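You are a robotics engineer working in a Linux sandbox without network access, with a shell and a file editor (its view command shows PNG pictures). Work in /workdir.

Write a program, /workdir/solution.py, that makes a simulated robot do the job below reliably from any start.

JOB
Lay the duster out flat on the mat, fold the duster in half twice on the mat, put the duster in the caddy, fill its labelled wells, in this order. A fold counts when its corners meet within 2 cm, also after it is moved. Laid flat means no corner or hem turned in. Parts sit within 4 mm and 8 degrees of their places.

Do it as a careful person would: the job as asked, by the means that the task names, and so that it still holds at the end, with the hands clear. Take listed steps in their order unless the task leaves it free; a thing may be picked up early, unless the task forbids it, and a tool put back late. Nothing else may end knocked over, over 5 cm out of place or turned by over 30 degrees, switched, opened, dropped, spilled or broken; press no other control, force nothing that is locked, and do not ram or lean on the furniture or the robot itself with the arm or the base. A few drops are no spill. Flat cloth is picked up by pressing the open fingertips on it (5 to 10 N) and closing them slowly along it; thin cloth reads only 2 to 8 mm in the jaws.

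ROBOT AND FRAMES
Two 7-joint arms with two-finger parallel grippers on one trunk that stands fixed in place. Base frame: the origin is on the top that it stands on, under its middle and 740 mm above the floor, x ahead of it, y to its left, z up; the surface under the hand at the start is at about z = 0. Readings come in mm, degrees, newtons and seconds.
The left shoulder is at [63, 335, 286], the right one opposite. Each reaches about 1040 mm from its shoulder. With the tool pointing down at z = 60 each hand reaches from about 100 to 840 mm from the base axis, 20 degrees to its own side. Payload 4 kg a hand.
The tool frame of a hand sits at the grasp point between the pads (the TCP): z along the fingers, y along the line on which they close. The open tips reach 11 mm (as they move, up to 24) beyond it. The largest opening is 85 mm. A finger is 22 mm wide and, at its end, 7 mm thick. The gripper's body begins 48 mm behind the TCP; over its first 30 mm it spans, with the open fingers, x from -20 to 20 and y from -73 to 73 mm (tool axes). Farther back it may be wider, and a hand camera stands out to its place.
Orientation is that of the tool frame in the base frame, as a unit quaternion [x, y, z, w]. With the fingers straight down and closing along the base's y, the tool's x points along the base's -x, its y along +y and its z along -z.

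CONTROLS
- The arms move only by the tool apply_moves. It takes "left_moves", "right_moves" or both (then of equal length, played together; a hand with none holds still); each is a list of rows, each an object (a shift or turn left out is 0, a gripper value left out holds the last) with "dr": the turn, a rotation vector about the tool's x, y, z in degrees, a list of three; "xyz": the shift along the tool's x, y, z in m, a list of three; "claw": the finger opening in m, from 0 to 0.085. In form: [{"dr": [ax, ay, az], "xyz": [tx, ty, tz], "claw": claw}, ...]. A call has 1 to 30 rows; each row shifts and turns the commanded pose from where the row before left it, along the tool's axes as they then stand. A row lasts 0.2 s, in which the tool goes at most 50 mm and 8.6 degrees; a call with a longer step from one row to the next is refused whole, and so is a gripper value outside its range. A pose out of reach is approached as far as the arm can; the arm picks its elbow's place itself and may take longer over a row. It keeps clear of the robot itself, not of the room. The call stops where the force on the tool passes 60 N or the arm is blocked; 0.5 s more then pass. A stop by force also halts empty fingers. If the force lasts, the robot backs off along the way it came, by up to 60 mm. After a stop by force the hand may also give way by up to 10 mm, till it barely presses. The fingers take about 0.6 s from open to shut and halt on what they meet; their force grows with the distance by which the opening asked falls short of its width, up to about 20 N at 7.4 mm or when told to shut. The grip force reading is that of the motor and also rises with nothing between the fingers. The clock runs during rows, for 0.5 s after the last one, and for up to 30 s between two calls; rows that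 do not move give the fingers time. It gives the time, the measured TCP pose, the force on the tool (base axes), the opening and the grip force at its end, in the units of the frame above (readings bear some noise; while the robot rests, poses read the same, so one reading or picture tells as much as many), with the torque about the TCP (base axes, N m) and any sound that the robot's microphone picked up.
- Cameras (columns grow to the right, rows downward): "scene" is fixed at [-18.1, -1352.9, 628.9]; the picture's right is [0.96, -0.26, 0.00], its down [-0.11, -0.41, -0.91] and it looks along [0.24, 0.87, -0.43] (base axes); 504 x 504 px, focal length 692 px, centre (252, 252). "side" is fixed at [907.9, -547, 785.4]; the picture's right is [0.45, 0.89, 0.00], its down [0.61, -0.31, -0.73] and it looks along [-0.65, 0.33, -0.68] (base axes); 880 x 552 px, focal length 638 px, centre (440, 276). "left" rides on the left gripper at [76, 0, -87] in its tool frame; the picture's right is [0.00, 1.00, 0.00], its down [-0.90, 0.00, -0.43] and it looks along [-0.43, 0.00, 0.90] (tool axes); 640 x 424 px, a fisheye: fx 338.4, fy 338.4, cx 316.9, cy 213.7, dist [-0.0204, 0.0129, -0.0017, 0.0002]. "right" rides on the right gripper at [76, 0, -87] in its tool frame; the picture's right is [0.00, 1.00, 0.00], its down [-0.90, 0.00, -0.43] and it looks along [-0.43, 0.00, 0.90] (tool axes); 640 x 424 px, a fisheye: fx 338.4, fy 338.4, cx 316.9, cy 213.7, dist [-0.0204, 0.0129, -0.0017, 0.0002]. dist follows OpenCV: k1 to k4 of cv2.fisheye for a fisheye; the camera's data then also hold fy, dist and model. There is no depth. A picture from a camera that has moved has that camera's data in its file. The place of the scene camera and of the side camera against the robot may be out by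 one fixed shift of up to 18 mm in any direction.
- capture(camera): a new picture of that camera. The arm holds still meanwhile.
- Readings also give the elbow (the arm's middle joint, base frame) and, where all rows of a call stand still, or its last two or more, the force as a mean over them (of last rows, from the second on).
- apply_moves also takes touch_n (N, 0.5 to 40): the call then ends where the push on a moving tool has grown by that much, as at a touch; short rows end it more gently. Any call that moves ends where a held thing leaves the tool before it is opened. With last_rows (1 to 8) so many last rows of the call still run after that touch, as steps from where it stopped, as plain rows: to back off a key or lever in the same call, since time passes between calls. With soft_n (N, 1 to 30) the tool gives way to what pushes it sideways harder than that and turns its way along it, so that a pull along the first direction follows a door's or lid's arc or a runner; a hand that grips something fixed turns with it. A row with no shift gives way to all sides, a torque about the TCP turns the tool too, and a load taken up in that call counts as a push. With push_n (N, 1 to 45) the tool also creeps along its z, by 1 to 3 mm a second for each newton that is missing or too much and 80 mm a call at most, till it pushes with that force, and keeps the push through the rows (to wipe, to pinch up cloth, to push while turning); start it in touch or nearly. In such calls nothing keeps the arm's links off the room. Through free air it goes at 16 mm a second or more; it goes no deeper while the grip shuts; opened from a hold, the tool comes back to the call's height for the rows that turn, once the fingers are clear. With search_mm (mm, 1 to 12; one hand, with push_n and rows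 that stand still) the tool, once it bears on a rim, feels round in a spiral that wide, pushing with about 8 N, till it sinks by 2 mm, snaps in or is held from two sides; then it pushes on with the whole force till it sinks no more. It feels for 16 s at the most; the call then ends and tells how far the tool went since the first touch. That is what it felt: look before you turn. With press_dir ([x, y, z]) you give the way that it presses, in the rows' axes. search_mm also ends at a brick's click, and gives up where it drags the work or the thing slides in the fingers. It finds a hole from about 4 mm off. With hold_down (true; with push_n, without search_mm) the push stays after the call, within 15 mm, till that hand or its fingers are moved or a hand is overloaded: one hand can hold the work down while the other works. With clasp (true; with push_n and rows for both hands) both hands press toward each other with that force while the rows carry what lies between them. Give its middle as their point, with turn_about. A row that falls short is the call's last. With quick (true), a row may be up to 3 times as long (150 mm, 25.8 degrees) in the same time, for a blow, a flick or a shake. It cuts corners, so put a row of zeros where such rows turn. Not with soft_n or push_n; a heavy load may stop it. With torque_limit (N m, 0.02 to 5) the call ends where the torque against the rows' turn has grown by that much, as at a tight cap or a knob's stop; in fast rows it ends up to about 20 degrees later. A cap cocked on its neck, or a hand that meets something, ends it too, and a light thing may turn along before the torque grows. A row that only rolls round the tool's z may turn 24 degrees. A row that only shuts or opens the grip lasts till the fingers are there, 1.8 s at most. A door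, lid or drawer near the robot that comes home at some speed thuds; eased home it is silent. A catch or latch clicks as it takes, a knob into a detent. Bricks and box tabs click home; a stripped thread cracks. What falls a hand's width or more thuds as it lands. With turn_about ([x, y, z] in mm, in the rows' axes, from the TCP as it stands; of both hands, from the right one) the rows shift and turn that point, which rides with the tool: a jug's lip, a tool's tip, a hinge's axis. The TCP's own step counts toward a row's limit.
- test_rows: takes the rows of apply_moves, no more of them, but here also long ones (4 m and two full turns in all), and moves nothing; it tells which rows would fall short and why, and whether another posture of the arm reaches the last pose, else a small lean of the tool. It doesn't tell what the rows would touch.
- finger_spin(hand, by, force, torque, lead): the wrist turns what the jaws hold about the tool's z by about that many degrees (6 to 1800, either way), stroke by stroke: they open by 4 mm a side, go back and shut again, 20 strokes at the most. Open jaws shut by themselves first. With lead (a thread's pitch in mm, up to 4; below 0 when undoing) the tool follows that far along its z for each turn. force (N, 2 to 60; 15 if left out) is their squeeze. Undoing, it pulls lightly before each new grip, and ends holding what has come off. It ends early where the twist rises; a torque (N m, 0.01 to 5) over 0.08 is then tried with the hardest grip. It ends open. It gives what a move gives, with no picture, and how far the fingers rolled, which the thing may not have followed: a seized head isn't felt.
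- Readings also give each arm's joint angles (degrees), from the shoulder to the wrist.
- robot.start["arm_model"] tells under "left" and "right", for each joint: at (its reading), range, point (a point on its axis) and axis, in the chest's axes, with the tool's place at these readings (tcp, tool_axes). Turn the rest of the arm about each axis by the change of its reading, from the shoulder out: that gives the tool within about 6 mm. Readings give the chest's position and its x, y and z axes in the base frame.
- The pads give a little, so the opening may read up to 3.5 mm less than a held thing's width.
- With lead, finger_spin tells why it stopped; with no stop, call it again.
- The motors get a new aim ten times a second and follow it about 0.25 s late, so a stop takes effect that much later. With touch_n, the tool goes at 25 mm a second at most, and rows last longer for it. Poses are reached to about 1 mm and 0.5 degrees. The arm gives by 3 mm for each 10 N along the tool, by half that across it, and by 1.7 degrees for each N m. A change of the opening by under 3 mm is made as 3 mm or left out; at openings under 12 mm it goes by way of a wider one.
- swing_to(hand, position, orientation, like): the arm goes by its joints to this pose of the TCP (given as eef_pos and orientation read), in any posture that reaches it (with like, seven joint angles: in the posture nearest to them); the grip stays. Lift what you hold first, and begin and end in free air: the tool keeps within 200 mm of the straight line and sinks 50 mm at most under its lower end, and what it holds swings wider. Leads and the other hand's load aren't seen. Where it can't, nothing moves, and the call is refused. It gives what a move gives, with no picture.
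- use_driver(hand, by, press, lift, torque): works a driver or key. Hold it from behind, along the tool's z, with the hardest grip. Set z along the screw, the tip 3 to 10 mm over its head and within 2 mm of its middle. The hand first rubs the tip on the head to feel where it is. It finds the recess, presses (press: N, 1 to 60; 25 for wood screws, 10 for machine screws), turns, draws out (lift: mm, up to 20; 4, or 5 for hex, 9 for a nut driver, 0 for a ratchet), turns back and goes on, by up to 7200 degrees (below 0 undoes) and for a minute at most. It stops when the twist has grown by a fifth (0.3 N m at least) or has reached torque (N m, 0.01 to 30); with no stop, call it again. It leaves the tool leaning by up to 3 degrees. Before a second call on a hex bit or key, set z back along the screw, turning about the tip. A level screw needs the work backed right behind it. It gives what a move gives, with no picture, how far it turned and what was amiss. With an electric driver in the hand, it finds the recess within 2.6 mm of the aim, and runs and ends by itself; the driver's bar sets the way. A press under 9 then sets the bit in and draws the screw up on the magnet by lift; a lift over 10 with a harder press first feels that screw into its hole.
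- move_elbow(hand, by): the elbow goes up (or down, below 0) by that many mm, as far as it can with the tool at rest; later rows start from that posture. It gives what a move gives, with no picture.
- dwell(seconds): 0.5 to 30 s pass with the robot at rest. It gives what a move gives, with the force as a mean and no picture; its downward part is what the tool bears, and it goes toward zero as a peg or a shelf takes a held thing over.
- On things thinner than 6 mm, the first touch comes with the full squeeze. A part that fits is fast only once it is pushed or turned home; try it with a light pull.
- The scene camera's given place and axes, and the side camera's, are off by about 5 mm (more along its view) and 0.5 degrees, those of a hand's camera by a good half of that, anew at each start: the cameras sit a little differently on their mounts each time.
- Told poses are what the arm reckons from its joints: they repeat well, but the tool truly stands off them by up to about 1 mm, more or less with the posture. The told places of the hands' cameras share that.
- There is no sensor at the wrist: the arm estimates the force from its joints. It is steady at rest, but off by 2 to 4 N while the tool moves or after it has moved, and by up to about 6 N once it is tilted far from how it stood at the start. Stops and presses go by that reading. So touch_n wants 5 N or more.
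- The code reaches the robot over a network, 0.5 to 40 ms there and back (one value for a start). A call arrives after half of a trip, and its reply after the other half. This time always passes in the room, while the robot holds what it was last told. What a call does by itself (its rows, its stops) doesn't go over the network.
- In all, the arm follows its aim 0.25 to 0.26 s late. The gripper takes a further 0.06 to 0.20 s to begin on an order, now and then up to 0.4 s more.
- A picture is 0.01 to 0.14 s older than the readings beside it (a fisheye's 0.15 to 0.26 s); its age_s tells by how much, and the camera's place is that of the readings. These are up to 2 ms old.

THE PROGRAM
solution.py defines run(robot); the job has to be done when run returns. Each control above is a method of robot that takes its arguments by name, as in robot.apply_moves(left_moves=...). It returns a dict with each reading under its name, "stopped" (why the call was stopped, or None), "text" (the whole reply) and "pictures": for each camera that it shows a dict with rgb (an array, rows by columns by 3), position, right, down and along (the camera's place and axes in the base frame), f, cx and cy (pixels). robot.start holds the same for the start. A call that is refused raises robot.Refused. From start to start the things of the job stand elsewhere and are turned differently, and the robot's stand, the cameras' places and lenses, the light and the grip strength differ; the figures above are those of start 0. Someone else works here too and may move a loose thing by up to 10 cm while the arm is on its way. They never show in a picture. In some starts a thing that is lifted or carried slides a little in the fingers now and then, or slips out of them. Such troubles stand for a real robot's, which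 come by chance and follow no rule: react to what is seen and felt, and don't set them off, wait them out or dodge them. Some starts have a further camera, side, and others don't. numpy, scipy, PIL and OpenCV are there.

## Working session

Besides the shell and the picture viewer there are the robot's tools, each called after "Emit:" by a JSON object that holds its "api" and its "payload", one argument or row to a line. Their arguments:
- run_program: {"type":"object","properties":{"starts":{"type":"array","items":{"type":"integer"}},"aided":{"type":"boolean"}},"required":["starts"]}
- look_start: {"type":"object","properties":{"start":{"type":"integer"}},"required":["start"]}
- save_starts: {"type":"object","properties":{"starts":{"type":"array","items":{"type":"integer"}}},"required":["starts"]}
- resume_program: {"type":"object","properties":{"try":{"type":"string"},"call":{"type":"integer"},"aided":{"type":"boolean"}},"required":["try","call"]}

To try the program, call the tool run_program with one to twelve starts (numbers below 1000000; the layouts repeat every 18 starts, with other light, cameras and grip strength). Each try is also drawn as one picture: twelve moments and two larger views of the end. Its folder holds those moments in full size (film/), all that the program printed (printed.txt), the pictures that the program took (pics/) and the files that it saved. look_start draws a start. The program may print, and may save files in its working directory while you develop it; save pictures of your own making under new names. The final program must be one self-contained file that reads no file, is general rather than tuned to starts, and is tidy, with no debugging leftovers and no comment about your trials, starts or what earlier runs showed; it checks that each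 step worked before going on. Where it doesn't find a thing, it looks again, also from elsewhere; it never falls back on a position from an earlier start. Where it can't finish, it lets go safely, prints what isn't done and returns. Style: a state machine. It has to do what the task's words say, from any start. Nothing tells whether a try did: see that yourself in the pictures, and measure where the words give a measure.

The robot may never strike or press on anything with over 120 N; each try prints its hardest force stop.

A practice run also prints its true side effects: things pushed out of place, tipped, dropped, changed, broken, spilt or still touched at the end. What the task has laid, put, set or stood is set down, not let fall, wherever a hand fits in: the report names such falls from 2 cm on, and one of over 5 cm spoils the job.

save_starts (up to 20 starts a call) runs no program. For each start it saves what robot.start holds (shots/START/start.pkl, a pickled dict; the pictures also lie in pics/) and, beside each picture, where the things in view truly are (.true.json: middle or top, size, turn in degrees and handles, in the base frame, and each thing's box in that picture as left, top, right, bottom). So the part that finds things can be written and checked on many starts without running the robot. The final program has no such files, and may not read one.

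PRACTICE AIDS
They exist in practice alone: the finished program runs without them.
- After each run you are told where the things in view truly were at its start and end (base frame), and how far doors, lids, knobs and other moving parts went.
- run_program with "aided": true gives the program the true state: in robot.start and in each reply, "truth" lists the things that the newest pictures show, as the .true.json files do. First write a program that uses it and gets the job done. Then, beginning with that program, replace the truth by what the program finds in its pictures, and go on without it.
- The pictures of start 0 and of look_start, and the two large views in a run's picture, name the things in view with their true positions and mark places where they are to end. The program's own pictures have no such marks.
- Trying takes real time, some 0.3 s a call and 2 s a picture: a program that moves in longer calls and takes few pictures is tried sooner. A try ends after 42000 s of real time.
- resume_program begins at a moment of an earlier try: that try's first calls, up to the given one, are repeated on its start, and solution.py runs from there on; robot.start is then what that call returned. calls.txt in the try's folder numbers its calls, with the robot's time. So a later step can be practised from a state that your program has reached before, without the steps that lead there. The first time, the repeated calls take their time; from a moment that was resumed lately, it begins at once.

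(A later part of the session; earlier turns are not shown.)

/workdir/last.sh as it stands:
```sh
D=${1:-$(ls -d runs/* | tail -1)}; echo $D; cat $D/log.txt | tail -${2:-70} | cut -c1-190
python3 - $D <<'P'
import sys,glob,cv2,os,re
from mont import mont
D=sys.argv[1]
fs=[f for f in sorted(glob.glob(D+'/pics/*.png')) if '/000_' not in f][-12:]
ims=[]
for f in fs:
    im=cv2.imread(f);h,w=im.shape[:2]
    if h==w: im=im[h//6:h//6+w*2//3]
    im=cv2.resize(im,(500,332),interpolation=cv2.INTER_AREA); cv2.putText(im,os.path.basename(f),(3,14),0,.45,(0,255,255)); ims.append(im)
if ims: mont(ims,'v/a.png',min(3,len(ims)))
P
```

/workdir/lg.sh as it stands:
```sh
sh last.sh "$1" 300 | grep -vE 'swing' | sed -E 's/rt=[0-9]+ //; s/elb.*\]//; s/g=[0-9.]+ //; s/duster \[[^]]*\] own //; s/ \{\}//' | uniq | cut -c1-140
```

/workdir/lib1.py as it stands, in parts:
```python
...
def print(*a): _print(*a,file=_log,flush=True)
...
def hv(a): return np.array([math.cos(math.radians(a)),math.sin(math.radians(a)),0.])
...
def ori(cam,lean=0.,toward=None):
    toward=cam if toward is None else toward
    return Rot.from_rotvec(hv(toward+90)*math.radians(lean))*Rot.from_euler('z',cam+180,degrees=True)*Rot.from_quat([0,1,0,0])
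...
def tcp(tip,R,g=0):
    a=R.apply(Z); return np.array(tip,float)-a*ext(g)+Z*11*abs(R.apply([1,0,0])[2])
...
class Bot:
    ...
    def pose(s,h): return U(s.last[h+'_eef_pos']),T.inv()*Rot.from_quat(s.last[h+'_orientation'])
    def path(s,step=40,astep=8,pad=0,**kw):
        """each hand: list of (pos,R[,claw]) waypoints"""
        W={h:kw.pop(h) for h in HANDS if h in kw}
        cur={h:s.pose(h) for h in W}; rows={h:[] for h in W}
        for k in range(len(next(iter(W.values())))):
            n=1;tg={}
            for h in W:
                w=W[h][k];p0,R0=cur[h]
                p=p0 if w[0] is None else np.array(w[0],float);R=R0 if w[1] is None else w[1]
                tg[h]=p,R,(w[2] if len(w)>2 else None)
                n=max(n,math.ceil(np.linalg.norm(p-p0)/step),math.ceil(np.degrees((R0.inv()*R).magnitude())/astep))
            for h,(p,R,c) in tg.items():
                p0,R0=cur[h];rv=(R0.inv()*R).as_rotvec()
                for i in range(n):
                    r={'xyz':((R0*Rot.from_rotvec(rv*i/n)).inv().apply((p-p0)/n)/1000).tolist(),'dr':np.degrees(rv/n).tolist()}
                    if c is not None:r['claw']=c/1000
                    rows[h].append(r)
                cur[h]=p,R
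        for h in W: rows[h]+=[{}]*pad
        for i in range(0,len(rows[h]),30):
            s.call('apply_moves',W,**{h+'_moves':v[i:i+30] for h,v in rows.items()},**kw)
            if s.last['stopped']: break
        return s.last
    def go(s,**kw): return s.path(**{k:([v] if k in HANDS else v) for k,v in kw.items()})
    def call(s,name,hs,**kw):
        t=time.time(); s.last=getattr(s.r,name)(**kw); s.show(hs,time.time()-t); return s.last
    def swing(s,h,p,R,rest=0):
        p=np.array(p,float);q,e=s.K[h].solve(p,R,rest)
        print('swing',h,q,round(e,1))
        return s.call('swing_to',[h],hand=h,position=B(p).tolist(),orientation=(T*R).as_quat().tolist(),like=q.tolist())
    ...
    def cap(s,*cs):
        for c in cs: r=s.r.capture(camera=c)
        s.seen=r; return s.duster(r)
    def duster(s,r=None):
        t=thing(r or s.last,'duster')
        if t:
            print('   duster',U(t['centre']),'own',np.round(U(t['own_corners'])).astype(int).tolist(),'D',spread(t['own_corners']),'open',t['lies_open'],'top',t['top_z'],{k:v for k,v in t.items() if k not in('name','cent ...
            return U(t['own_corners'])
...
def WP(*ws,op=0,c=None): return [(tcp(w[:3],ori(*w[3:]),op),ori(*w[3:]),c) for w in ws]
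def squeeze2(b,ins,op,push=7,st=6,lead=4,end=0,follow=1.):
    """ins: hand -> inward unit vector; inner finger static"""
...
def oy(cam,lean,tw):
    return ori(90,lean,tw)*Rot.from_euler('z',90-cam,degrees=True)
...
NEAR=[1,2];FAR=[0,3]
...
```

View /workdir/v/a.png

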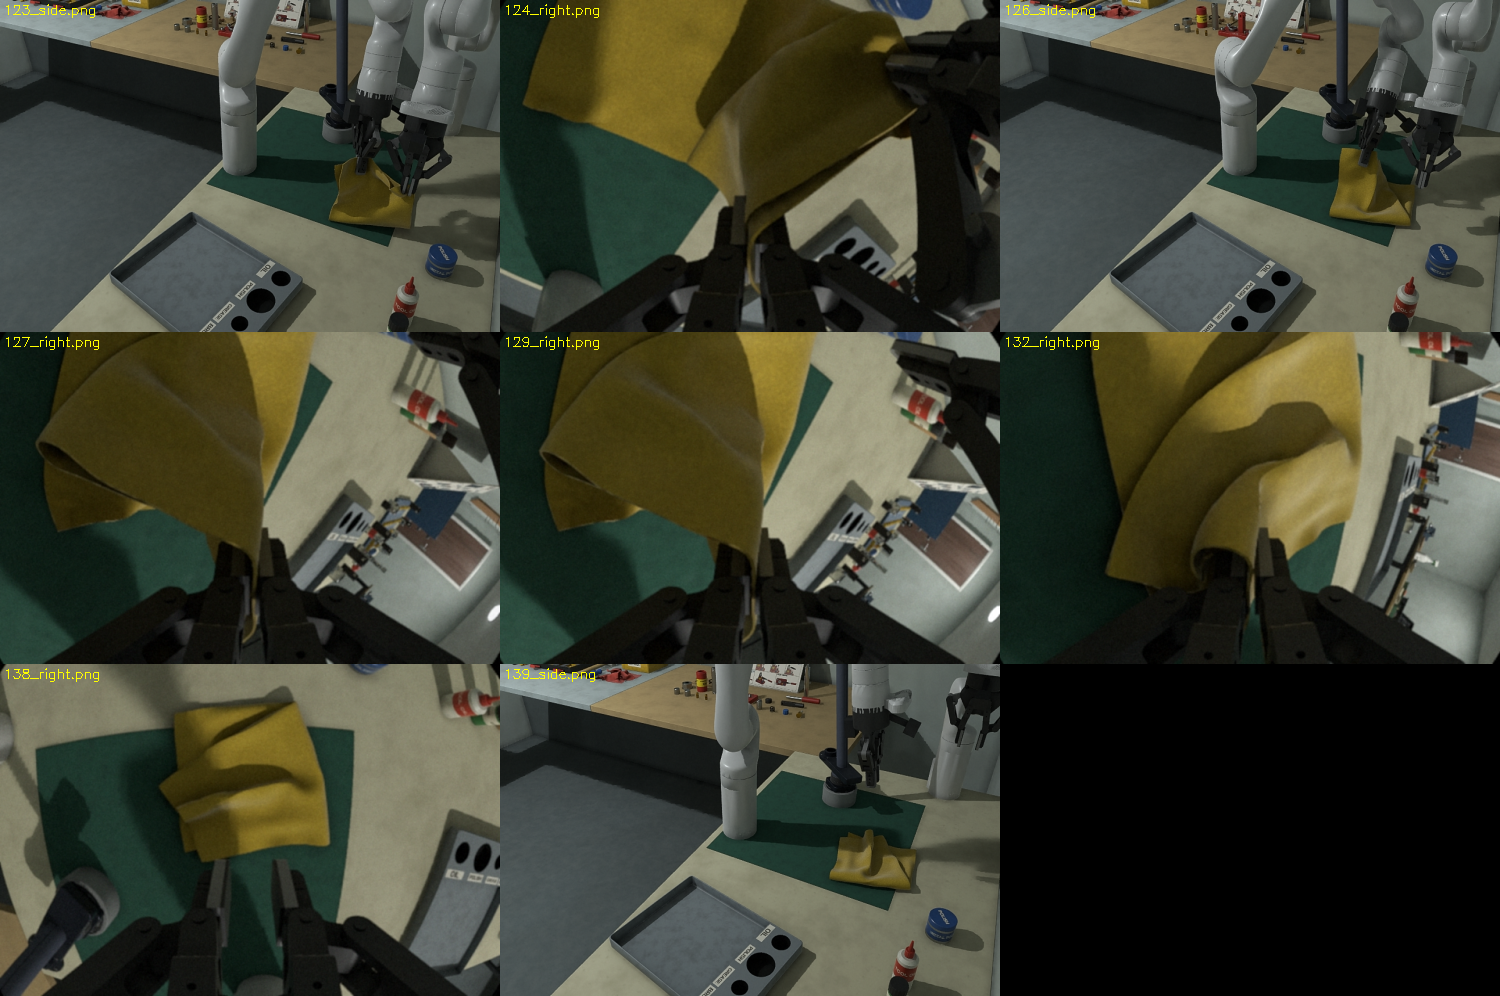

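```bash
cd /workdir; cat > e54.py <<'EOF'
def run(robot):
    b=Bot(robot)
    c=b.duster(robot.start)
    if c is None: c=b.cap('side')
    F,V=c[FAR,0].mean(),c[FAR,1].mean();FL=F+180
    def Wr(*ws):
        o=[]
        for u,v,z,y,l in ws:
            R=oy(90+y,abs(l),0 if l>0 else 180);o.append((tcp([FL+u,V+v,z],R),R))
        return o
    def Wl(*ws): return WP(*[(FL+u,V+v,z,0,l,t) for u,v,z,l,t in ws])
    b.path(right=Wr((105,35,75,10,45),(60,40,105,30,18),(0,40,120,40,-15)),left=Wl((110,135,65,22,160),(70,138,95,18,120),(20,138,112,18,100)),step=20);c=b.duster()
    b.cap('side','right')
    F,V=c[FAR,0].mean(),c[FAR,1].mean();FL=F+180
    b.path(right=Wr((-65,40,98,30,-38),(-112,40,55,15,-45)),left=Wl((-42,138,95,20,130),(-90,140,60,25,150)),step=20);c=b.duster()
    b.cap('side','right')
    F,V=c[FAR,0].mean(),c[FAR,1].mean();FL=F+180
    b.path(right=Wr((-138,40,15,0,-45)),left=Wl((-125,142,25,27,150)),step=15);c=b.duster()
    b.cap('side','right')
    b.go(left=(None,None,30),pad=1);b.duster()
    b.cap('right')
    b.path(left=[(b.pose('left')[0]+[-30,15,40],ori(0,10,180)),([-20,300,300],ori(0))]);c=b.duster()
    b.go(right=(None,None,20),pad=1);b.duster()
    b.go(right=(b.pose('right')[0]+[-40,3,18],None),step=15);b.duster()
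    b.go(right=(b.pose('right')[0]+[20,0,110],ori(90)));b.duster()
    b.go(right=([100,130,230],ori(90,10,-90)))
    b.cap('right','side')
EOF
cat lib1.py e54.py > solution.py
```

```text
(no output)
```

Emit:
{"api": "resume_program", "payload": {
  "try": "061_start4",
  "call": 89,
  "aided": true
}}

```text
start 4: the program ran to its end; ended at 205 s after 18 calls; force stops 0; side effects: pressed on wallx+ with the arm or base; picture: runs/064_start4/film.png
truly, at the start (base frame, mm): duster middle [393.0, -526.0, 17.0], its own corners [[247.0, -512.0, 12.0], [364.0, -676.0, 5.0], [498.0, -587.0, 5.0], [402.0, -381.0, 5.0]], 34% lying open; mat top [110.0, -103.0, 2.0], turned 45.0 degrees; caddy top [391.0, -525.0, 4.0], turned 34.0 degrees; caddy middle [423.0, -503.0, 13.0], turned -56.0 degrees; tool oil dropper middle [174.0, -436.0, 54.0], turned -32.0 degrees; polish tin middle [396.0, -254.0, 23.0], turned 71.0 degrees; grease stick middle [266.0, -404.0, 40.0], turned 110.0 degrees; round brush middle [287.0, -322.0, 53.0], turned -50.0 degrees; deep twenty-four socket middle [585.0, -682.0, 33.0], turned -57.0 degrees; spark plug socket middle [641.0, -623.0, 32.0], turned -66.0 degrees; short thirty-two socket middle [524.0, -744.0, 19.0], turned 151.0 degrees; tall socket extension middle [639.0, -740.0, 63.0], turned -75.0 degrees; deep eighteen socket middle [576.0, -797.0, 33.0], turned 165.0 degrees; drive adaptor middle [705.0, -565.0, 20.0], turned -58.0 degrees; deep twenty-seven socket middle [699.0, -679.0, 33.0], turned -60.0 degrees; short twenty-four socket middle [756.0, -619.0, 19.0], turned 175.0 degrees
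truly, at the end (base frame, mm): duster middle [333.0, -189.0, 11.0], its own corners [[219.0, -88.0, 27.0], [296.0, -280.0, 5.0], [285.0, -291.0, 1.0], [220.0, -92.0, 14.0]], 35% lying open; mat top [110.0, -103.0, 2.0], turned 45.0 degrees; caddy top [391.0, -525.0, 4.0], turned 34.0 degrees; caddy middle [423.0, -503.0, 13.0], turned -56.0 degrees; tool oil dropper middle [606.0, -178.0, 54.0], turned 145.0 degrees; polish tin middle [528.0, -39.0, 23.0], turned -12.0 degrees; grease stick middle [652.0, -227.0, 40.0], turned -96.0 degrees; round brush middle [708.0, -276.0, 53.0], turned 85.0 degrees
```

```bash
cd /workdir; sh lg.sh
```

```text
runs/064_start4
   [[6, 94, 27], [337, 47, 43], [351, 53, 31], [10, 93, 14]] D (347, 348) open 0.46 top 73.0
t=192.3 l [265.  223.3 117.9] F=[-1.5, -5.4, 2.7] gap=2.0 J=[ 25  47 -30  82  12  43  -6]  stopped in row 8 (left hand): the arm was blocked
t=192.3 r [269.8 132.6 118.9] F=[-1.3, -0.3, 1.4] gap=2.5 J=[ 18  34  19 107 -31  65  88]  stopped in row 8 (left hand): the arm was blocked
   [[13, 88, 27], [286, 82, 100], [298, 82, 103], [17, 88, 14]] D (285, 295) open 0.38 top 137.0
   [[13, 88, 27], [288, 83, 98], [299, 83, 103], [17, 88, 14]] D (286, 296) open 0.38 top 137.0
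t=195.2 l [187.9  61.8 143. ] F=[51.0, 33.6, 0.0] gap=1.7 J=[ 23  44 -44 103   1  20  28]  stopped in row 3 (left hand): the arm was blocked
t=195.2 r [172.6  31.9 131.1] F=[-58.3, -28.1, -11.3] gap=2.5 J=[-26   8 -34 148 -41  24 104]  stopped in row 3 (left hand): the arm was blo
   [[6, 94, 27], [192, -12, 99], [199, -16, 107], [10, 92, 14]] D (222, 237) open 0.27 top 152.0
   [[6, 95, 27], [188, -17, 101], [199, -19, 108], [9, 93, 14]] D (224, 239) open 0.26 top 154.0
t=196.5 l [194.5  60.4 151.1] F=[19.6, 8.6, 6.3] gap=2.0 J=[ 23  43 -45 103   4  19  25]  stopped in row 2 (left hand): the arm was blocked 
t=196.5 r [176.1  32.5 136.7] F=[-17.5, -9.5, -5.5] gap=2.5 J=[-29   8 -34 148 -42  27 107]  stopped in row 2 (left hand): the arm was block
   [[4, 99, 27], [198, -8, 103], [206, -13, 112], [7, 96, 14]] D (231, 247) open 0.27 top 160.0
   [[4, 99, 27], [197, -9, 103], [206, -13, 112], [7, 96, 14]] D (231, 247) open 0.27 top 160.0
t=197.4 l [200.   63.6 152.4] F=[24.8, 12.0, 4.3] gap=30.5 J=[ 23  43 -44 102   4  20  26]  stopped in row 1 (left hand): the arm was blocke
   [[4, 99, 27], [202, -4, 106], [209, -8, 114], [8, 97, 14]] D (232, 248) open 0.28 top 163.0
t=200.2 l [243.   51.3 212.7] F=[44.1, 25.4, -9.3] gap=64.4 J=[ 23  43 -48  92   4  29  37]  stopped in row 1 (left hand): the arm was block
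   [[63, 88, 27], [264, 20, 153], [272, 13, 161], [66, 86, 14]] D (222, 263) open 0.24 top 218.0
t=201.5 r [235.6  51.6 185.7] F=[-16.3, -16.1, 21.7] gap=16.8 J=[-42  -4 -30 148 -58  35 140]  
   [[67, 88, 27], [243, 9, 30], [255, 1, 70], [70, 86, 14]] D (208, 212) open 0.3 top 119.0
t=202.2 r [235.6  51.6 185.5] F=[-16.5, -16.1, 21.7] gap=16.8 J=[-41  -4 -29 148 -58  34 140]  
   [[66, 88, 27], [257, 6, 5], [257, -9, 1], [70, 86, 14]] D (213, 215) open 0.35 top 60.0
t=203.7 r [233.8  48.5 192.2] F=[-8.9, -2.5, 0.2] gap=18.8 J=[-46  -8 -33 147 -56  37 136]  stopped in row 1 (left hand): the arm was blocke
   [[66, 88, 27], [257, 6, 5], [257, -9, 1], [70, 86, 14]] D (213, 215) open 0.35 top 60.0
t=205.1 r [232.9  48.8 193.4] F=[-3.6, -1.2, 2.5] gap=19.6 J=[-47  -9 -34 146 -54  38 134]  stopped in row 1 (left hand): the arm was blocke
   [[66, 88, 27], [257, 6, 5], [257, -9, 1], [70, 86, 14]] D (213, 215) open 0.35 top 60.0
```

View /workdir/v/a.png

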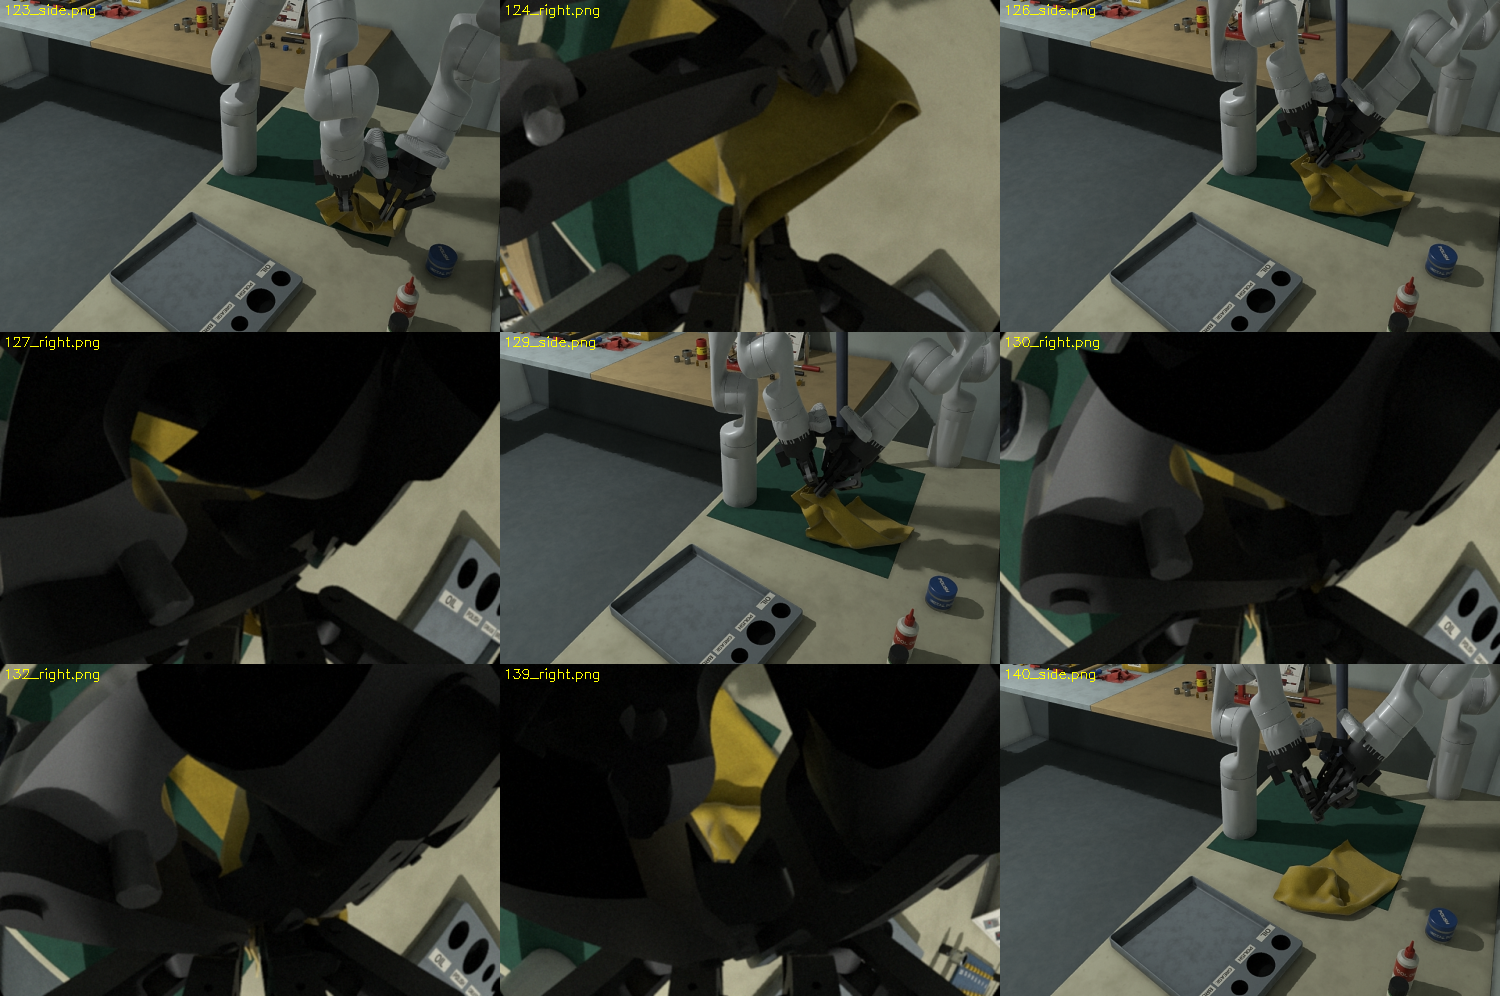

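```bash
cd /workdir; grep -n "18[0-9]\.[0-9] s" runs/061_start4/calls.txt; python3 - <<'EOF'
s=open('lib1.py').read()
s=s.replace("            if s.last['stopped']: break\n","            if s.last['stopped']:\n                if 'touch' in s.last['stopped']: break\n                s.cap('side','right'); raise RuntimeError(s.last['stopped'])\n")
open('lib1.py','w').write(s)
EOF
cat >> lib1.py <<'EOF'
def page3(b,dv=20,dl=150,pics=1):
    c=b.duster()
    def Wr(*ws):
        o=[]
        for u,v,z,y,l in ws:
            R=oy(90+y,abs(l),0 if l>0 else 180);o.append((tcp([FL+u,V+v,z],R),R))
        return o
    def Wl(*ws): return WP(*[(FL+u,V+v,z,0,l,t) for u,v,z,l,t in ws])
    F,V=c[FAR,0].mean(),c[FAR,1].mean();FL=F+180
    b.path(right=Wr((105,dv,75,10,45),(60,dv,105,25,18),(0,dv,120,35,-15)),left=Wl((105,dl-5,65,22,180),(68,dl-3,95,15,180),(15,dl-3,112,15,180)),step=20);c=b.duster()
    if pics:b.cap('side','right')
    F,V=c[FAR,0].mean(),c[FAR,1].mean();FL=F+180
    b.path(right=Wr((-65,dv,98,25,-38),(-112,dv,55,12,-45)),left=Wl((-45,dl-3,95,20,180),(-92,dl-3,60,25,180)),step=20);c=b.duster()
    if pics:b.cap('side','right')
    F,V=c[FAR,0].mean(),c[FAR,1].mean();FL=F+180
    b.path(right=Wr((-138,dv,15,0,-45)),left=Wl((-125,dl,22,27,180)),step=15);c=b.duster()
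    if pics:b.cap('side','right')
    b.go(left=(None,None,30),pad=1);b.duster()
    if pics:b.cap('right')
    b.path(left=[(b.pose('left')[0]+[-30,10,40],ori(0,10,180)),([-20,300,300],ori(0))]);c=b.duster()
    b.go(right=(None,None,20),pad=1);b.duster()
    b.go(right=(b.pose('right')[0]+[-40,3,18],None),step=15);b.duster()
    b.go(right=(b.pose('right')[0]+[20,0,110],ori(90)));b.duster()
    b.go(right=([100,130,230],ori(90,10,-90)))
    b.cap('right','side')
EOF
cat > e55.py <<'EOF'
def run(robot):
    b=Bot(robot)
    ur,vs=250,208
    R=ori(138,50,2);RL=ori(0,32,180)
    b.go(right=([ur+8,vs-96,37],R),left=(tcp([ur-32,vs-21,140],RL),RL),step=12);b.duster()
    b.go(right=(None,None,0),pad=2);c=b.duster()
    p,R=b.pose('right');d=R.inv().apply(c[NEAR]-p);print('# in jaws',d)
    b.cap('right')
    b.path(right=[([275,85,50],ori(110,50,0)),([335,80,60],ori(95,50,0))],left=[([255,195,110],ori(0,25,180)),([315,200,70],ori(0,25,180))],step=20);c=b.duster()
    g=abs(d.mean(0)[0])
    page3(b,g-12,150)
EOF
cat lib1.py e55.py > solution.py
```

```text
82:82 181.2 s swing_to
83:83 183.5 s apply_moves
84:84 185.0 s apply_moves
85:85 186.3 s apply_moves
86:86 187.8 s apply_moves
87:87 187.8 s capture
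88:88 187.8 s capture
```

Emit:
{"api": "resume_program", "payload": {
  "try": "061_start4",
  "call": 84,
  "aided": true
}}

```text
start 4: the program ran to its end; ended at 208 s after 22 calls; force stops 0; side effects: none; picture: runs/065_start4/film.png
truly, at the start (base frame, mm): duster middle [393.0, -526.0, 17.0], its own corners [[247.0, -512.0, 12.0], [364.0, -676.0, 5.0], [498.0, -587.0, 5.0], [402.0, -381.0, 5.0]], 34% lying open; mat top [110.0, -103.0, 2.0], turned 45.0 degrees; caddy top [391.0, -525.0, 4.0], turned 34.0 degrees; caddy middle [423.0, -503.0, 13.0], turned -56.0 degrees; tool oil dropper middle [174.0, -436.0, 54.0], turned -32.0 degrees; polish tin middle [396.0, -254.0, 23.0], turned 71.0 degrees; grease stick middle [266.0, -404.0, 40.0], turned 110.0 degrees; round brush middle [287.0, -322.0, 53.0], turned -50.0 degrees; deep twenty-four socket middle [585.0, -682.0, 33.0], turned -57.0 degrees; spark plug socket middle [641.0, -623.0, 32.0], turned -66.0 degrees; short thirty-two socket middle [524.0, -744.0, 19.0], turned 151.0 degrees; tall socket extension middle [639.0, -740.0, 63.0], turned -75.0 degrees; deep eighteen socket middle [576.0, -797.0, 33.0], turned 165.0 degrees; drive adaptor middle [705.0, -565.0, 20.0], turned -58.0 degrees; deep twenty-seven socket middle [699.0, -679.0, 33.0], turned -60.0 degrees; short twenty-four socket middle [756.0, -619.0, 19.0], turned 175.0 degrees
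truly, at the end (base frame, mm): duster middle [288.0, -67.0, 9.0], its own corners [[168.0, -74.0, 17.0], [173.0, -81.0, 12.0], [172.0, -71.0, 17.0], [175.0, -74.0, 7.0]], 25% lying open; mat top [110.0, -103.0, 2.0], turned 45.0 degrees; caddy top [391.0, -525.0, 4.0], turned 34.0 degrees; caddy middle [423.0, -503.0, 13.0], turned -56.0 degrees; tool oil dropper middle [606.0, -178.0, 54.0], turned 145.0 degrees; polish tin middle [528.0, -39.0, 23.0], turned -12.0 degrees; grease stick middle [652.0, -227.0, 40.0], turned -96.0 degrees; round brush middle [708.0, -276.0, 53.0], turned 85.0 degrees
```

```bash
cd /workdir; sh lg.sh
```

```text
runs/065_start4
t=186.5 l [204.8 187.3 166.2] F=[0.5, 0.9, 2.9] gap=2.0 J=[ 62  26   6 113  24  11 -35]  
t=186.5 r [258.1 111.3  37.2] F=[0.1, 0.2, 1.5] gap=22.4 J=[ -1  56   5  98 -33  73 123]  
   [[-54, 66, 27], [277, 99, 18], [288, 100, 20], [-51, 65, 14]] D (345, 345) open 0.4 top 157.0
t=188.0 r [258.5 111.4  37.4] F=[0.2, 0.4, 1.1] gap=2.5 J=[ -1  56   5  98 -33  73 123]  
   [[-54, 66, 27], [274, 91, 25], [284, 91, 27], [-51, 65, 14]] D (339, 339) open 0.4 top 157.0
# in jaws [[-27.9  -2.   -3.1]
 [-31.6   1.1 -12. ]]
   [[-54, 66, 27], [274, 91, 25], [284, 91, 27], [-51, 65, 14]] D (339, 339) open 0.4 top 157.0
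t=190.3 l [315.9 198.9  70.6] F=[2.4, 0.7, 2.8] gap=2.0 J=[ 49  47  -6  88  20  21 -25]  
t=190.3 r [335.1  80.3  59.9] F=[-0.9, -0.9, 1.8] gap=2.5 J=[ -2  58  19  90 -35  87  89]  
   [[15, 78, 27], [339, 53, 61], [348, 48, 64], [18, 77, 14]] D (334, 336) open 0.47 top 76.0
t=193.3 l [204.1 223.2 139.5] F=[-2.4, -1.5, 4.0] gap=2.0 J=[ 40  34 -16  97  17  36 -19]  
t=193.3 r [189.3  98.1 144.1] F=[3.5, 0.4, -1.3] gap=2.5 J=[ 83  17  42 130   7  37  33]  
   [[23, 73, 27], [202, 75, 150], [201, 76, 162], [27, 72, 14]] D (179, 228) open 0.3 top 164.0
t=196.6 l [102.3 219.   86. ] F=[-4.0, -1.0, 3.4] gap=2.0 J=[ 62  28  10 130  27  -2 -36]  
t=196.6 r [75.4 89.2 74.3] F=[3.8, 0.1, -0.5] gap=2.5 J=[106  46  26 118  20  50 -43]  
   [[23, 73, 27], [76, 64, 78], [69, 66, 88], [27, 72, 14]] D (54, 85) open 0.26 top 88.0
   [[23, 73, 27], [76, 64, 78], [69, 66, 88], [27, 72, 14]] D (53, 85) open 0.26 top 88.0
t=198.5 l [ 70.4 223.6  49.5] F=[-0.8, -1.3, 3.6] gap=2.0 J=[ 71  35  22 139  22 -20 -33]  
t=198.5 r [51.3 89.8 31.5] F=[2.6, 0.7, 1.5] gap=2.5 J=[104  52  19 114  22  50 -62]  
   [[26, 66, 25], [47, 64, 31], [41, 65, 41], [29, 67, 12]] D (21, 31) open 0.24 top 47.0
t=199.8 l [ 70.6 224.5  49.1] F=[2.0, -0.9, 2.3] gap=30.0 J=[ 72  35  22 139  22 -20 -33]  
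   [[26, 64, 24], [48, 64, 31], [42, 64, 41], [29, 67, 11]] D (22, 33) open 0.25 top 48.0
t=202.5 l [-21.  300.4 299. ] F=[1.5, 0.6, 0.9] gap=30.0 J=[ 18   4 -22 104   1  72   4]  
   [[26, 64, 24], [48, 64, 31], [42, 64, 41], [29, 67, 11]] D (22, 33) open 0.25 top 48.0
t=203.6 r [51.1 88.7 31.9] F=[0.3, -0.6, 2.0] gap=19.3 J=[104  52  19 114  22  51 -62]  
   [[24, 62, 19], [39, 63, 27], [32, 67, 39], [27, 65, 7]] D (15, 32) open 0.25 top 47.0
t=204.7 r [10.6 91.9 49.6] F=[0.2, -1.3, 0.4] gap=19.6 J=[104  50  14 108  22  59 -64]  
   [[21, 62, 17], [30, 61, 12], [21, 66, 17], [25, 66, 7]] D (10, 12) open 0.25 top 39.0
t=206.5 r [ 30.9  92.1 160.3] F=[0.3, 0.2, 0.4] gap=19.6 J=[ 61  12  -2 125   1  43 -19]  
   [[21, 62, 17], [29, 60, 12], [21, 66, 17], [25, 66, 7]] D (10, 12) open 0.25 top 39.0
t=208.3 r [ 99.3 130.5 229.3] F=[0.0, -1.0, 0.5] gap=19.6 J=[ 52   2   2 122   1  47  -5]  
   [[21, 62, 17], [29, 60, 12], [21, 66, 17], [25, 66, 7]] D (10, 12) open 0.25 top 39.0
```

View /workdir/v/a.png

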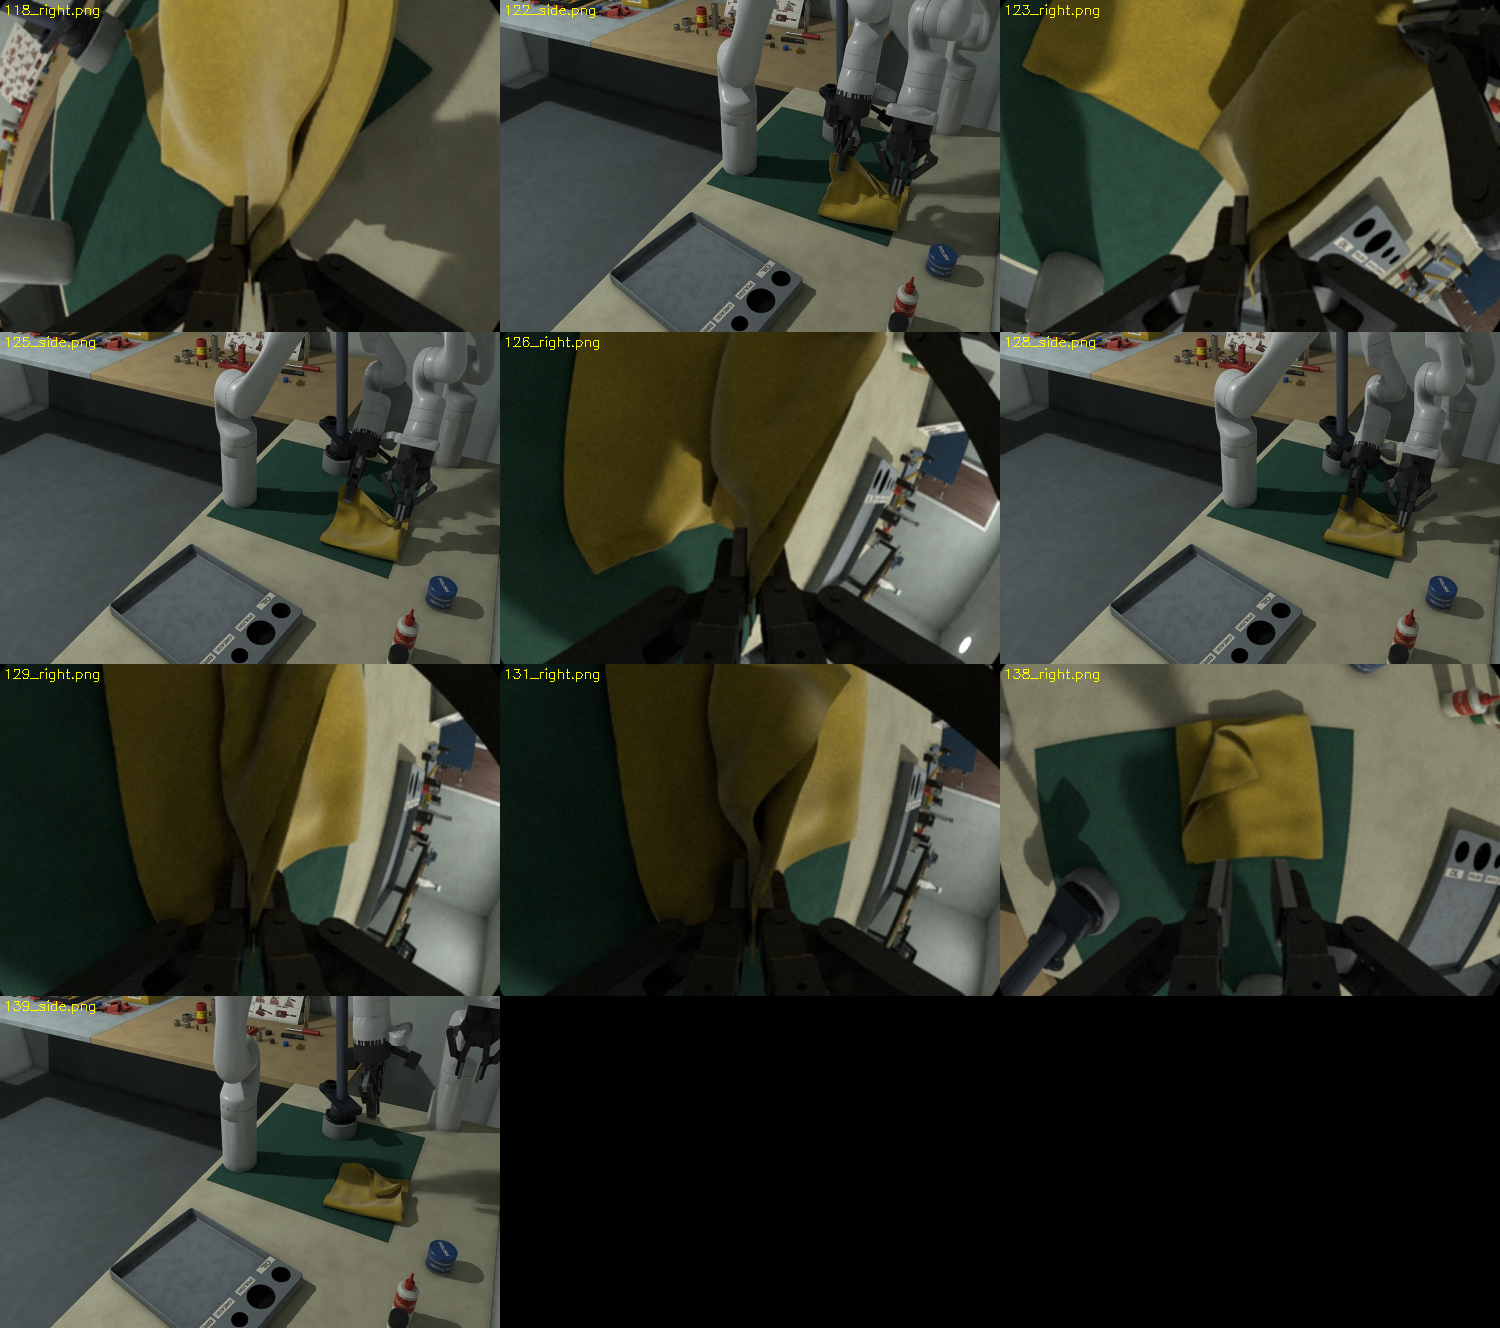

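```bash
cd /workdir; grep -l "over(" e*.py; for r in 050 051 052 053 054 055 056; do echo $r $(grep -c . runs/${r}_start4/log.txt) $(tail -c 600 runs/${r}_start4/solution.py 2>/dev/null | tr '\n' ' ' | cut -c1-300); done; ls runs/052_start4; sh lg.sh runs/052_start4 | tail -40
```

```text
e44.py
050 10 b.cap('side','right','left') RR=ori(90,38,175);RL=ori(-175,12,90) b.go(right=(tcp([F+58,V+25,14],RR),RR),left=(tcp([F+32,V+160,14],RL),RL),step=15);b.duster() b.cap('side','right') b.go(right=(None,None,20),left=(None,None,30),pad=1);b.duster() b.go(right=(b.pose('right')[0]+[-
051 10 b.cap('side','right','left') RR=ori(90,38,175);RL=ori(-175,12,90) b.go(right=(tcp([F+58,V+25,14],RR),RR),left=(tcp([F+32,V+160,14],RL),RL),step=15);b.duster() b.cap('side','right') b.go(right=(None,None,20),left=(None,None,30),pad=1);b.duster() b.go(right=(b.pose('right')[0]+[-
052 29 b.cap('side','right','left') RR=ori(90,38,175);RL=ori(-165,5,90) b.go(right=(tcp([F+58,V+25,14],RR),RR),left=(tcp([F+32,V+160,14],RL),RL),step=15);b.duster() b.cap('side','right') b.go(right=(None,None,20),left=(None,None,30),pad=1);b.duster() b.go(right=(b.pose('right')[0]+[-
053 27 p(r,R),R)) return o b.path(**W((160,25,195)),step=12,pad=5);b.duster() b.path(**W((150,60,135),(125,130,65),(100,190,12)),step=20);b.duster() b.go(left=(None,None,36),right=(None,None,36),pad=1) b.go(left=(b.pose('left')[0]+[0,0,120],None,0),right=(b.pose('right')[0]+[0,0,120
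054 49 32,V+dv+S,11],RL),RL),step=15);c=b.duster() p,R=b.pose('right');print('# in jaws',R.inv().apply(c[:2]-p)) b.cap('side') b.go(right=(None,None,14),left=(None,None,30),pad=1);b.duster() b.go(right=(b.pose('right')[0]+[-45,3,12],None),left=(b.pose('left')[0]+[0,10,60],None),step=15);b.d
055 34 ight=([ur+5,vs-58,52],R),step=12);b.duster() b.go(right=(None,None,0),pad=2);c=b.duster() p,R=b.pose('right');print('# in jaws',R.inv().apply(c[:2]-p)) b.cap('right') b.go(left=(None,None,30),pad=1) b.go(left=(b.pose('left')[0]+[-60,20,120],ori(0)));b.duster() b.go(left=([-60
056 26 ')[0]+[-40,3,18],None),step=15);b.duster() b.go(right=(b.pose('right')[0]+[20,0,110],ori(90)));b.duster() b.go(right=([140,90,280],ori(90,10,-90))) b.cap('right','side') def run(robot): b=Bot(robot) b.path(right=[([275,75,50],ori(110,50,0)),([335,40,60],ori(95,50,0))],left=[([255
calls.txt
film
film.png
log.txt
pics
printed.txt
solution.py
runs/052_start4
t=184.5 l [335.  177.5  94.6] F=[-1.9, -2.1, 3.6] gap=2.0 J=[ 56  47   3  82   3  26 -12]  
t=184.5 r [335.4  44.9  80.7] F=[1.0, 0.2, -0.2] gap=2.8 J=[-10  53  11  94 -27  84 122]  
   [[371, 21, 87], [359, 24, 74], [31, 66, 3], [39, 56, 5]] D (342, 353) open 0.45 top 110.0
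t=187.7 l [335.1 177.4  95. ] F=[-1.6, -0.4, 3.0] gap=2.0 J=[ 75  51  38  84 -49  34  27]  
   [[371, 21, 86], [359, 24, 74], [32, 66, 3], [39, 56, 5]] D (342, 352) open 0.45 top 109.0
t=191.6 l [214.9 203.7 153.2] F=[-11.5, -11.5, 5.2] gap=2.0 J=[ 59  36  14  88 -13  48 124]  
t=191.6 r [216.9  87.6 134.6] F=[10.9, 10.8, -1.1] gap=4.5 J=[  4  27   1 118 -26  58 134]  
   [[255, 75, 148], [247, 82, 134], [52, 59, 3], [62, 50, 5]] D (204, 250) open 0.27 top 172.0
t=194.8 l [ 98.6 222.3  70.3] F=[-12.1, -17.4, 2.3] gap=2.5 J=[ 39  36 -12 106   2  37 159]  
t=194.8 r [98.  92.8 67.4] F=[11.3, 17.4, -1.5] gap=2.8 J=[111  42  56 130 -20  33   2]  
   [[83, 78, 95], [92, 74, 85], [52, 59, 3], [62, 50, 5]] D (43, 99) open 0.24 top 97.0
   [[83, 78, 95], [93, 74, 85], [52, 59, 3], [62, 50, 5]] D (44, 99) open 0.24 top 97.0
t=197.6 l [ 68.4 223.   39.1] F=[-12.3, -21.6, 2.9] gap=2.0 J=[ 39  38 -12 113   5  28 157]  
t=197.6 r [71.5 92.3 31.2] F=[13.0, 21.7, 0.5] gap=2.8 J=[106  49  33 120   8  39 -40]  
   [[51, 78, 55], [62, 74, 47], [55, 57, 3], [66, 48, 5]] D (34, 60) open 0.24 top 57.0
t=199.5 l [ 68.2 223.   39.2] F=[0.5, 1.5, -0.4] gap=30.0 J=[ 38  38 -13 113   5  28 157]  
t=199.5 r [83.1 73.2 32.7] F=[-1.2, -0.7, 2.4] gap=19.3 J=[106  50  32 121   7  41 -39]  
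   [[-4, 104, 5], [18, 92, 3], [51, 61, 3], [59, 52, 3]] D (81, 81) open 0.26 top 29.0
t=201.0 l [ 64.1 244.8  96.6] F=[-0.7, 0.8, -0.3] gap=30.0 J=[ 36  31 -13 110   5  40 158]  
t=201.0 r [27.7 78.3 57.5] F=[0.5, -1.0, 0.1] gap=19.6 J=[107  46  27 113   9  53 -46]  
   [[-5, 105, 5], [18, 91, 3], [49, 61, 3], [59, 53, 4]] D (82, 82) open 0.27 top 33.0
t=202.6 l [ 23.7 244.4 216. ] F=[0.7, 0.5, 0.7] gap=30.0 J=[ 33  15 -16 108   1  58 161]  
t=202.6 r [ 48.1  78.6 167.7] F=[1.4, -0.5, -0.7] gap=19.6 J=[ 80   9  22 127  -5  45  -9]  
   [[-5, 105, 5], [18, 91, 3], [49, 61, 3], [59, 53, 4]] D (82, 82) open 0.27 top 33.0
t=205.4 r [329.   59.6 251.9] F=[-0.5, -0.7, 0.9] gap=19.6 J=[ 41  16  45 104 -10  75   7]  
t=206.7 l [129.9 150.1 280.3] F=[-0.3, 0.8, -0.2] gap=85.1 J=[ 50  36 -15  64   5  93 146]  
   [[-5, 105, 5], [18, 91, 3], [49, 61, 3], [59, 53, 4]] D (82, 82) open 0.27 top 33.0
```

View /workdir/v/a.png

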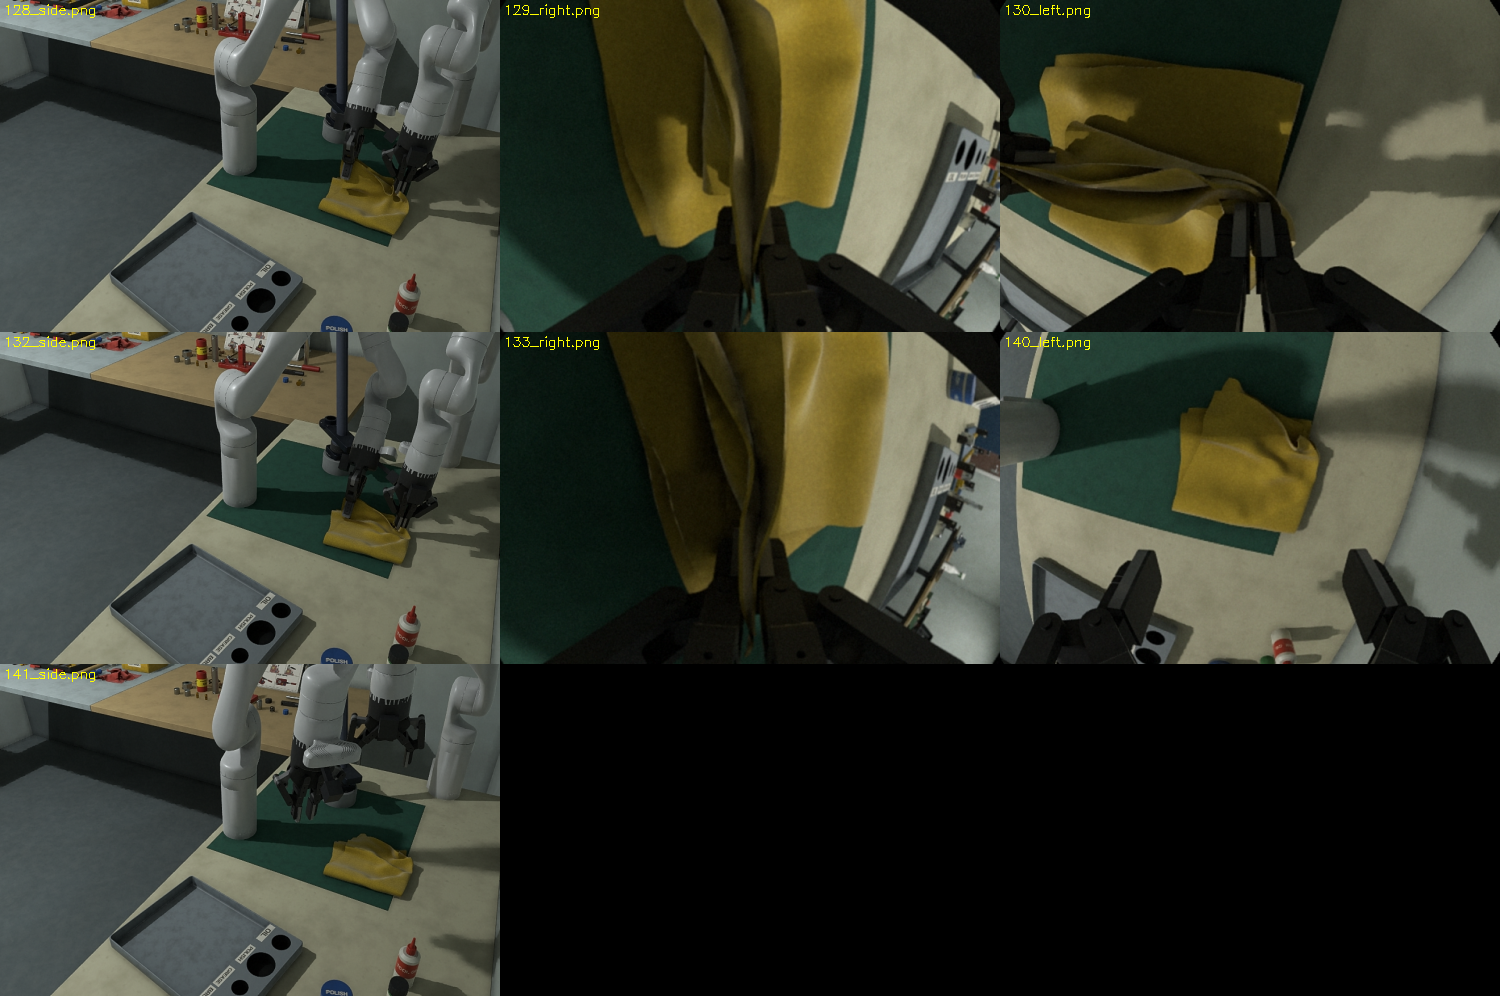

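```bash
cd /workdir; cat > e56.py <<'EOF'
def run(robot):
    b=Bot(robot)
    ue,vs=282,200
    RL=ori(88,12,180);op=44
    q=np.array([ue-30+op/2,vs,0])
    b.go(left=(tcp(q+Z*120+[-30,-30,0],RL,op),RL,op))
    b.cap('left')
    b.path(left=[(tcp(q+Z*60,RL,op),RL),(tcp(q+Z*14,RL,op),RL)])
    b.cap('left')
    squeeze2(b,{'left':-hv(0)},op,push=6,lead=0)
    b.cap('left')
    RL=ori(88,32,180)
    ur=250;vs=208
    b.go(left=(tcp([ur-22,vs-36,110],RL),RL),step=20);c=b.duster()
    R=ori(175,50,15)
    b.swing('right',[ur+100,vs-13,140],R)
    b.cap('right','side')
    b.path(right=[([ur+40,vs-30,90],R,80)],step=18);b.duster()
    b.cap('right')
EOF
cat lib1.py e56.py > solution.py
```

```text
(no output)
```

Emit:
{"api": "resume_program", "payload": {
  "try": "060_start4",
  "call": 78,
  "aided": true
}}

```text
start 4: the program ran to its end; ended at 186 s after 12 calls; force stops 0; side effects: none; picture: runs/066_start4/film.png
truly, at the start (base frame, mm): duster middle [393.0, -526.0, 17.0], its own corners [[247.0, -512.0, 12.0], [364.0, -676.0, 5.0], [498.0, -587.0, 5.0], [402.0, -381.0, 5.0]], 34% lying open; mat top [110.0, -103.0, 2.0], turned 45.0 degrees; caddy top [391.0, -525.0, 4.0], turned 34.0 degrees; caddy middle [423.0, -503.0, 13.0], turned -56.0 degrees; tool oil dropper middle [174.0, -436.0, 54.0], turned -32.0 degrees; polish tin middle [396.0, -254.0, 23.0], turned 71.0 degrees; grease stick middle [266.0, -404.0, 40.0], turned 110.0 degrees; round brush middle [287.0, -322.0, 53.0], turned -50.0 degrees; deep twenty-four socket middle [585.0, -682.0, 33.0], turned -57.0 degrees; spark plug socket middle [641.0, -623.0, 32.0], turned -66.0 degrees; short thirty-two socket middle [524.0, -744.0, 19.0], turned 151.0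 degrees; tall socket extension middle [639.0, -740.0, 63.0], turned -75.0 degrees; deep eighteen socket middle [576.0, -797.0, 33.0], turned 165.0 degrees; drive adaptor middle [705.0, -565.0, 20.0], turned -58.0 degrees; deep twenty-seven socket middle [699.0, -679.0, 33.0], turned -60.0 degrees; short twenty-four socket middle [756.0, -619.0, 19.0], turned 175.0 degrees
truly, at the end (base frame, mm): duster middle [279.0, -85.0, 4.0], its own corners [[99.0, -10.0, 27.0], [338.0, -267.0, 3.0], [350.0, -268.0, 1.0], [101.0, -13.0, 14.0]], 52% lying open; mat top [110.0, -103.0, 2.0], turned 45.0 degrees; caddy top [391.0, -525.0, 4.0], turned 34.0 degrees; caddy middle [423.0, -503.0, 13.0], turned -56.0 degrees; tool oil dropper middle [606.0, -178.0, 54.0], turned 145.0 degrees; polish tin middle [528.0, -39.0, 23.0], turned -12.0 degrees; grease stick middle [652.0, -227.0, 40.0], turned -96.0 degrees; round brush middle [708.0, -276.0, 53.0], turned 85.0 degrees
```

```bash
cd /workdir; sh lg.sh
```

```text
runs/066_start4
t=169.9 l [240.1 169.3 140.9] F=[-0.8, 0.7, 1.6] gap=44.5 J=[ 60  39   7  84  -4  46 -96]  
   [[-74, 58, 27], [277, 45, 3], [286, 53, 1], [-70, 57, 14]] D (360, 361) open 0.52 top 27.0
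t=171.2 l [269.4 201.4  36. ] F=[-0.2, -1.1, 2.4] gap=44.5 J=[ 55  50   6  83  -5  35 -91]  
   [[-74, 58, 27], [277, 45, 3], [286, 53, 1], [-70, 57, 14]] D (360, 361) open 0.52 top 27.0
t=174.2 l [247.1 200.7  27.6] F=[0.1, 0.2, 2.3] gap=0.0 J=[ 56  49   6  89  -6  31 -91]  
   [[-74, 58, 27], [277, 45, 3], [286, 53, 1], [-70, 57, 14]] D (360, 361) open 0.52 top 27.0
t=175.9 l [214.2 172.  131.1] F=[0.3, 0.6, 2.9] gap=0.0 J=[ 70  31  15 113  -5   5 -97]  
   [[-74, 58, 27], [277, 45, 3], [286, 53, 1], [-70, 57, 14]] D (360, 361) open 0.52 top 27.0
t=184.9 r [350.2 194.7 140.6] F=[-1.5, -1.0, 1.4] gap=80.1 J=[ -1  61  -2  59 -22 105 132]  
   [[-74, 58, 27], [277, 45, 3], [286, 53, 1], [-70, 57, 14]] D (360, 361) open 0.52 top 27.0
t=186.5 r [289.3 178.   89.7] F=[-0.2, -0.2, 1.6] gap=80.1 J=[  2  59  -2  75 -23  91 136]  
   [[-74, 58, 27], [277, 45, 3], [286, 53, 1], [-70, 57, 14]] D (360, 361) open 0.52 top 27.0
```

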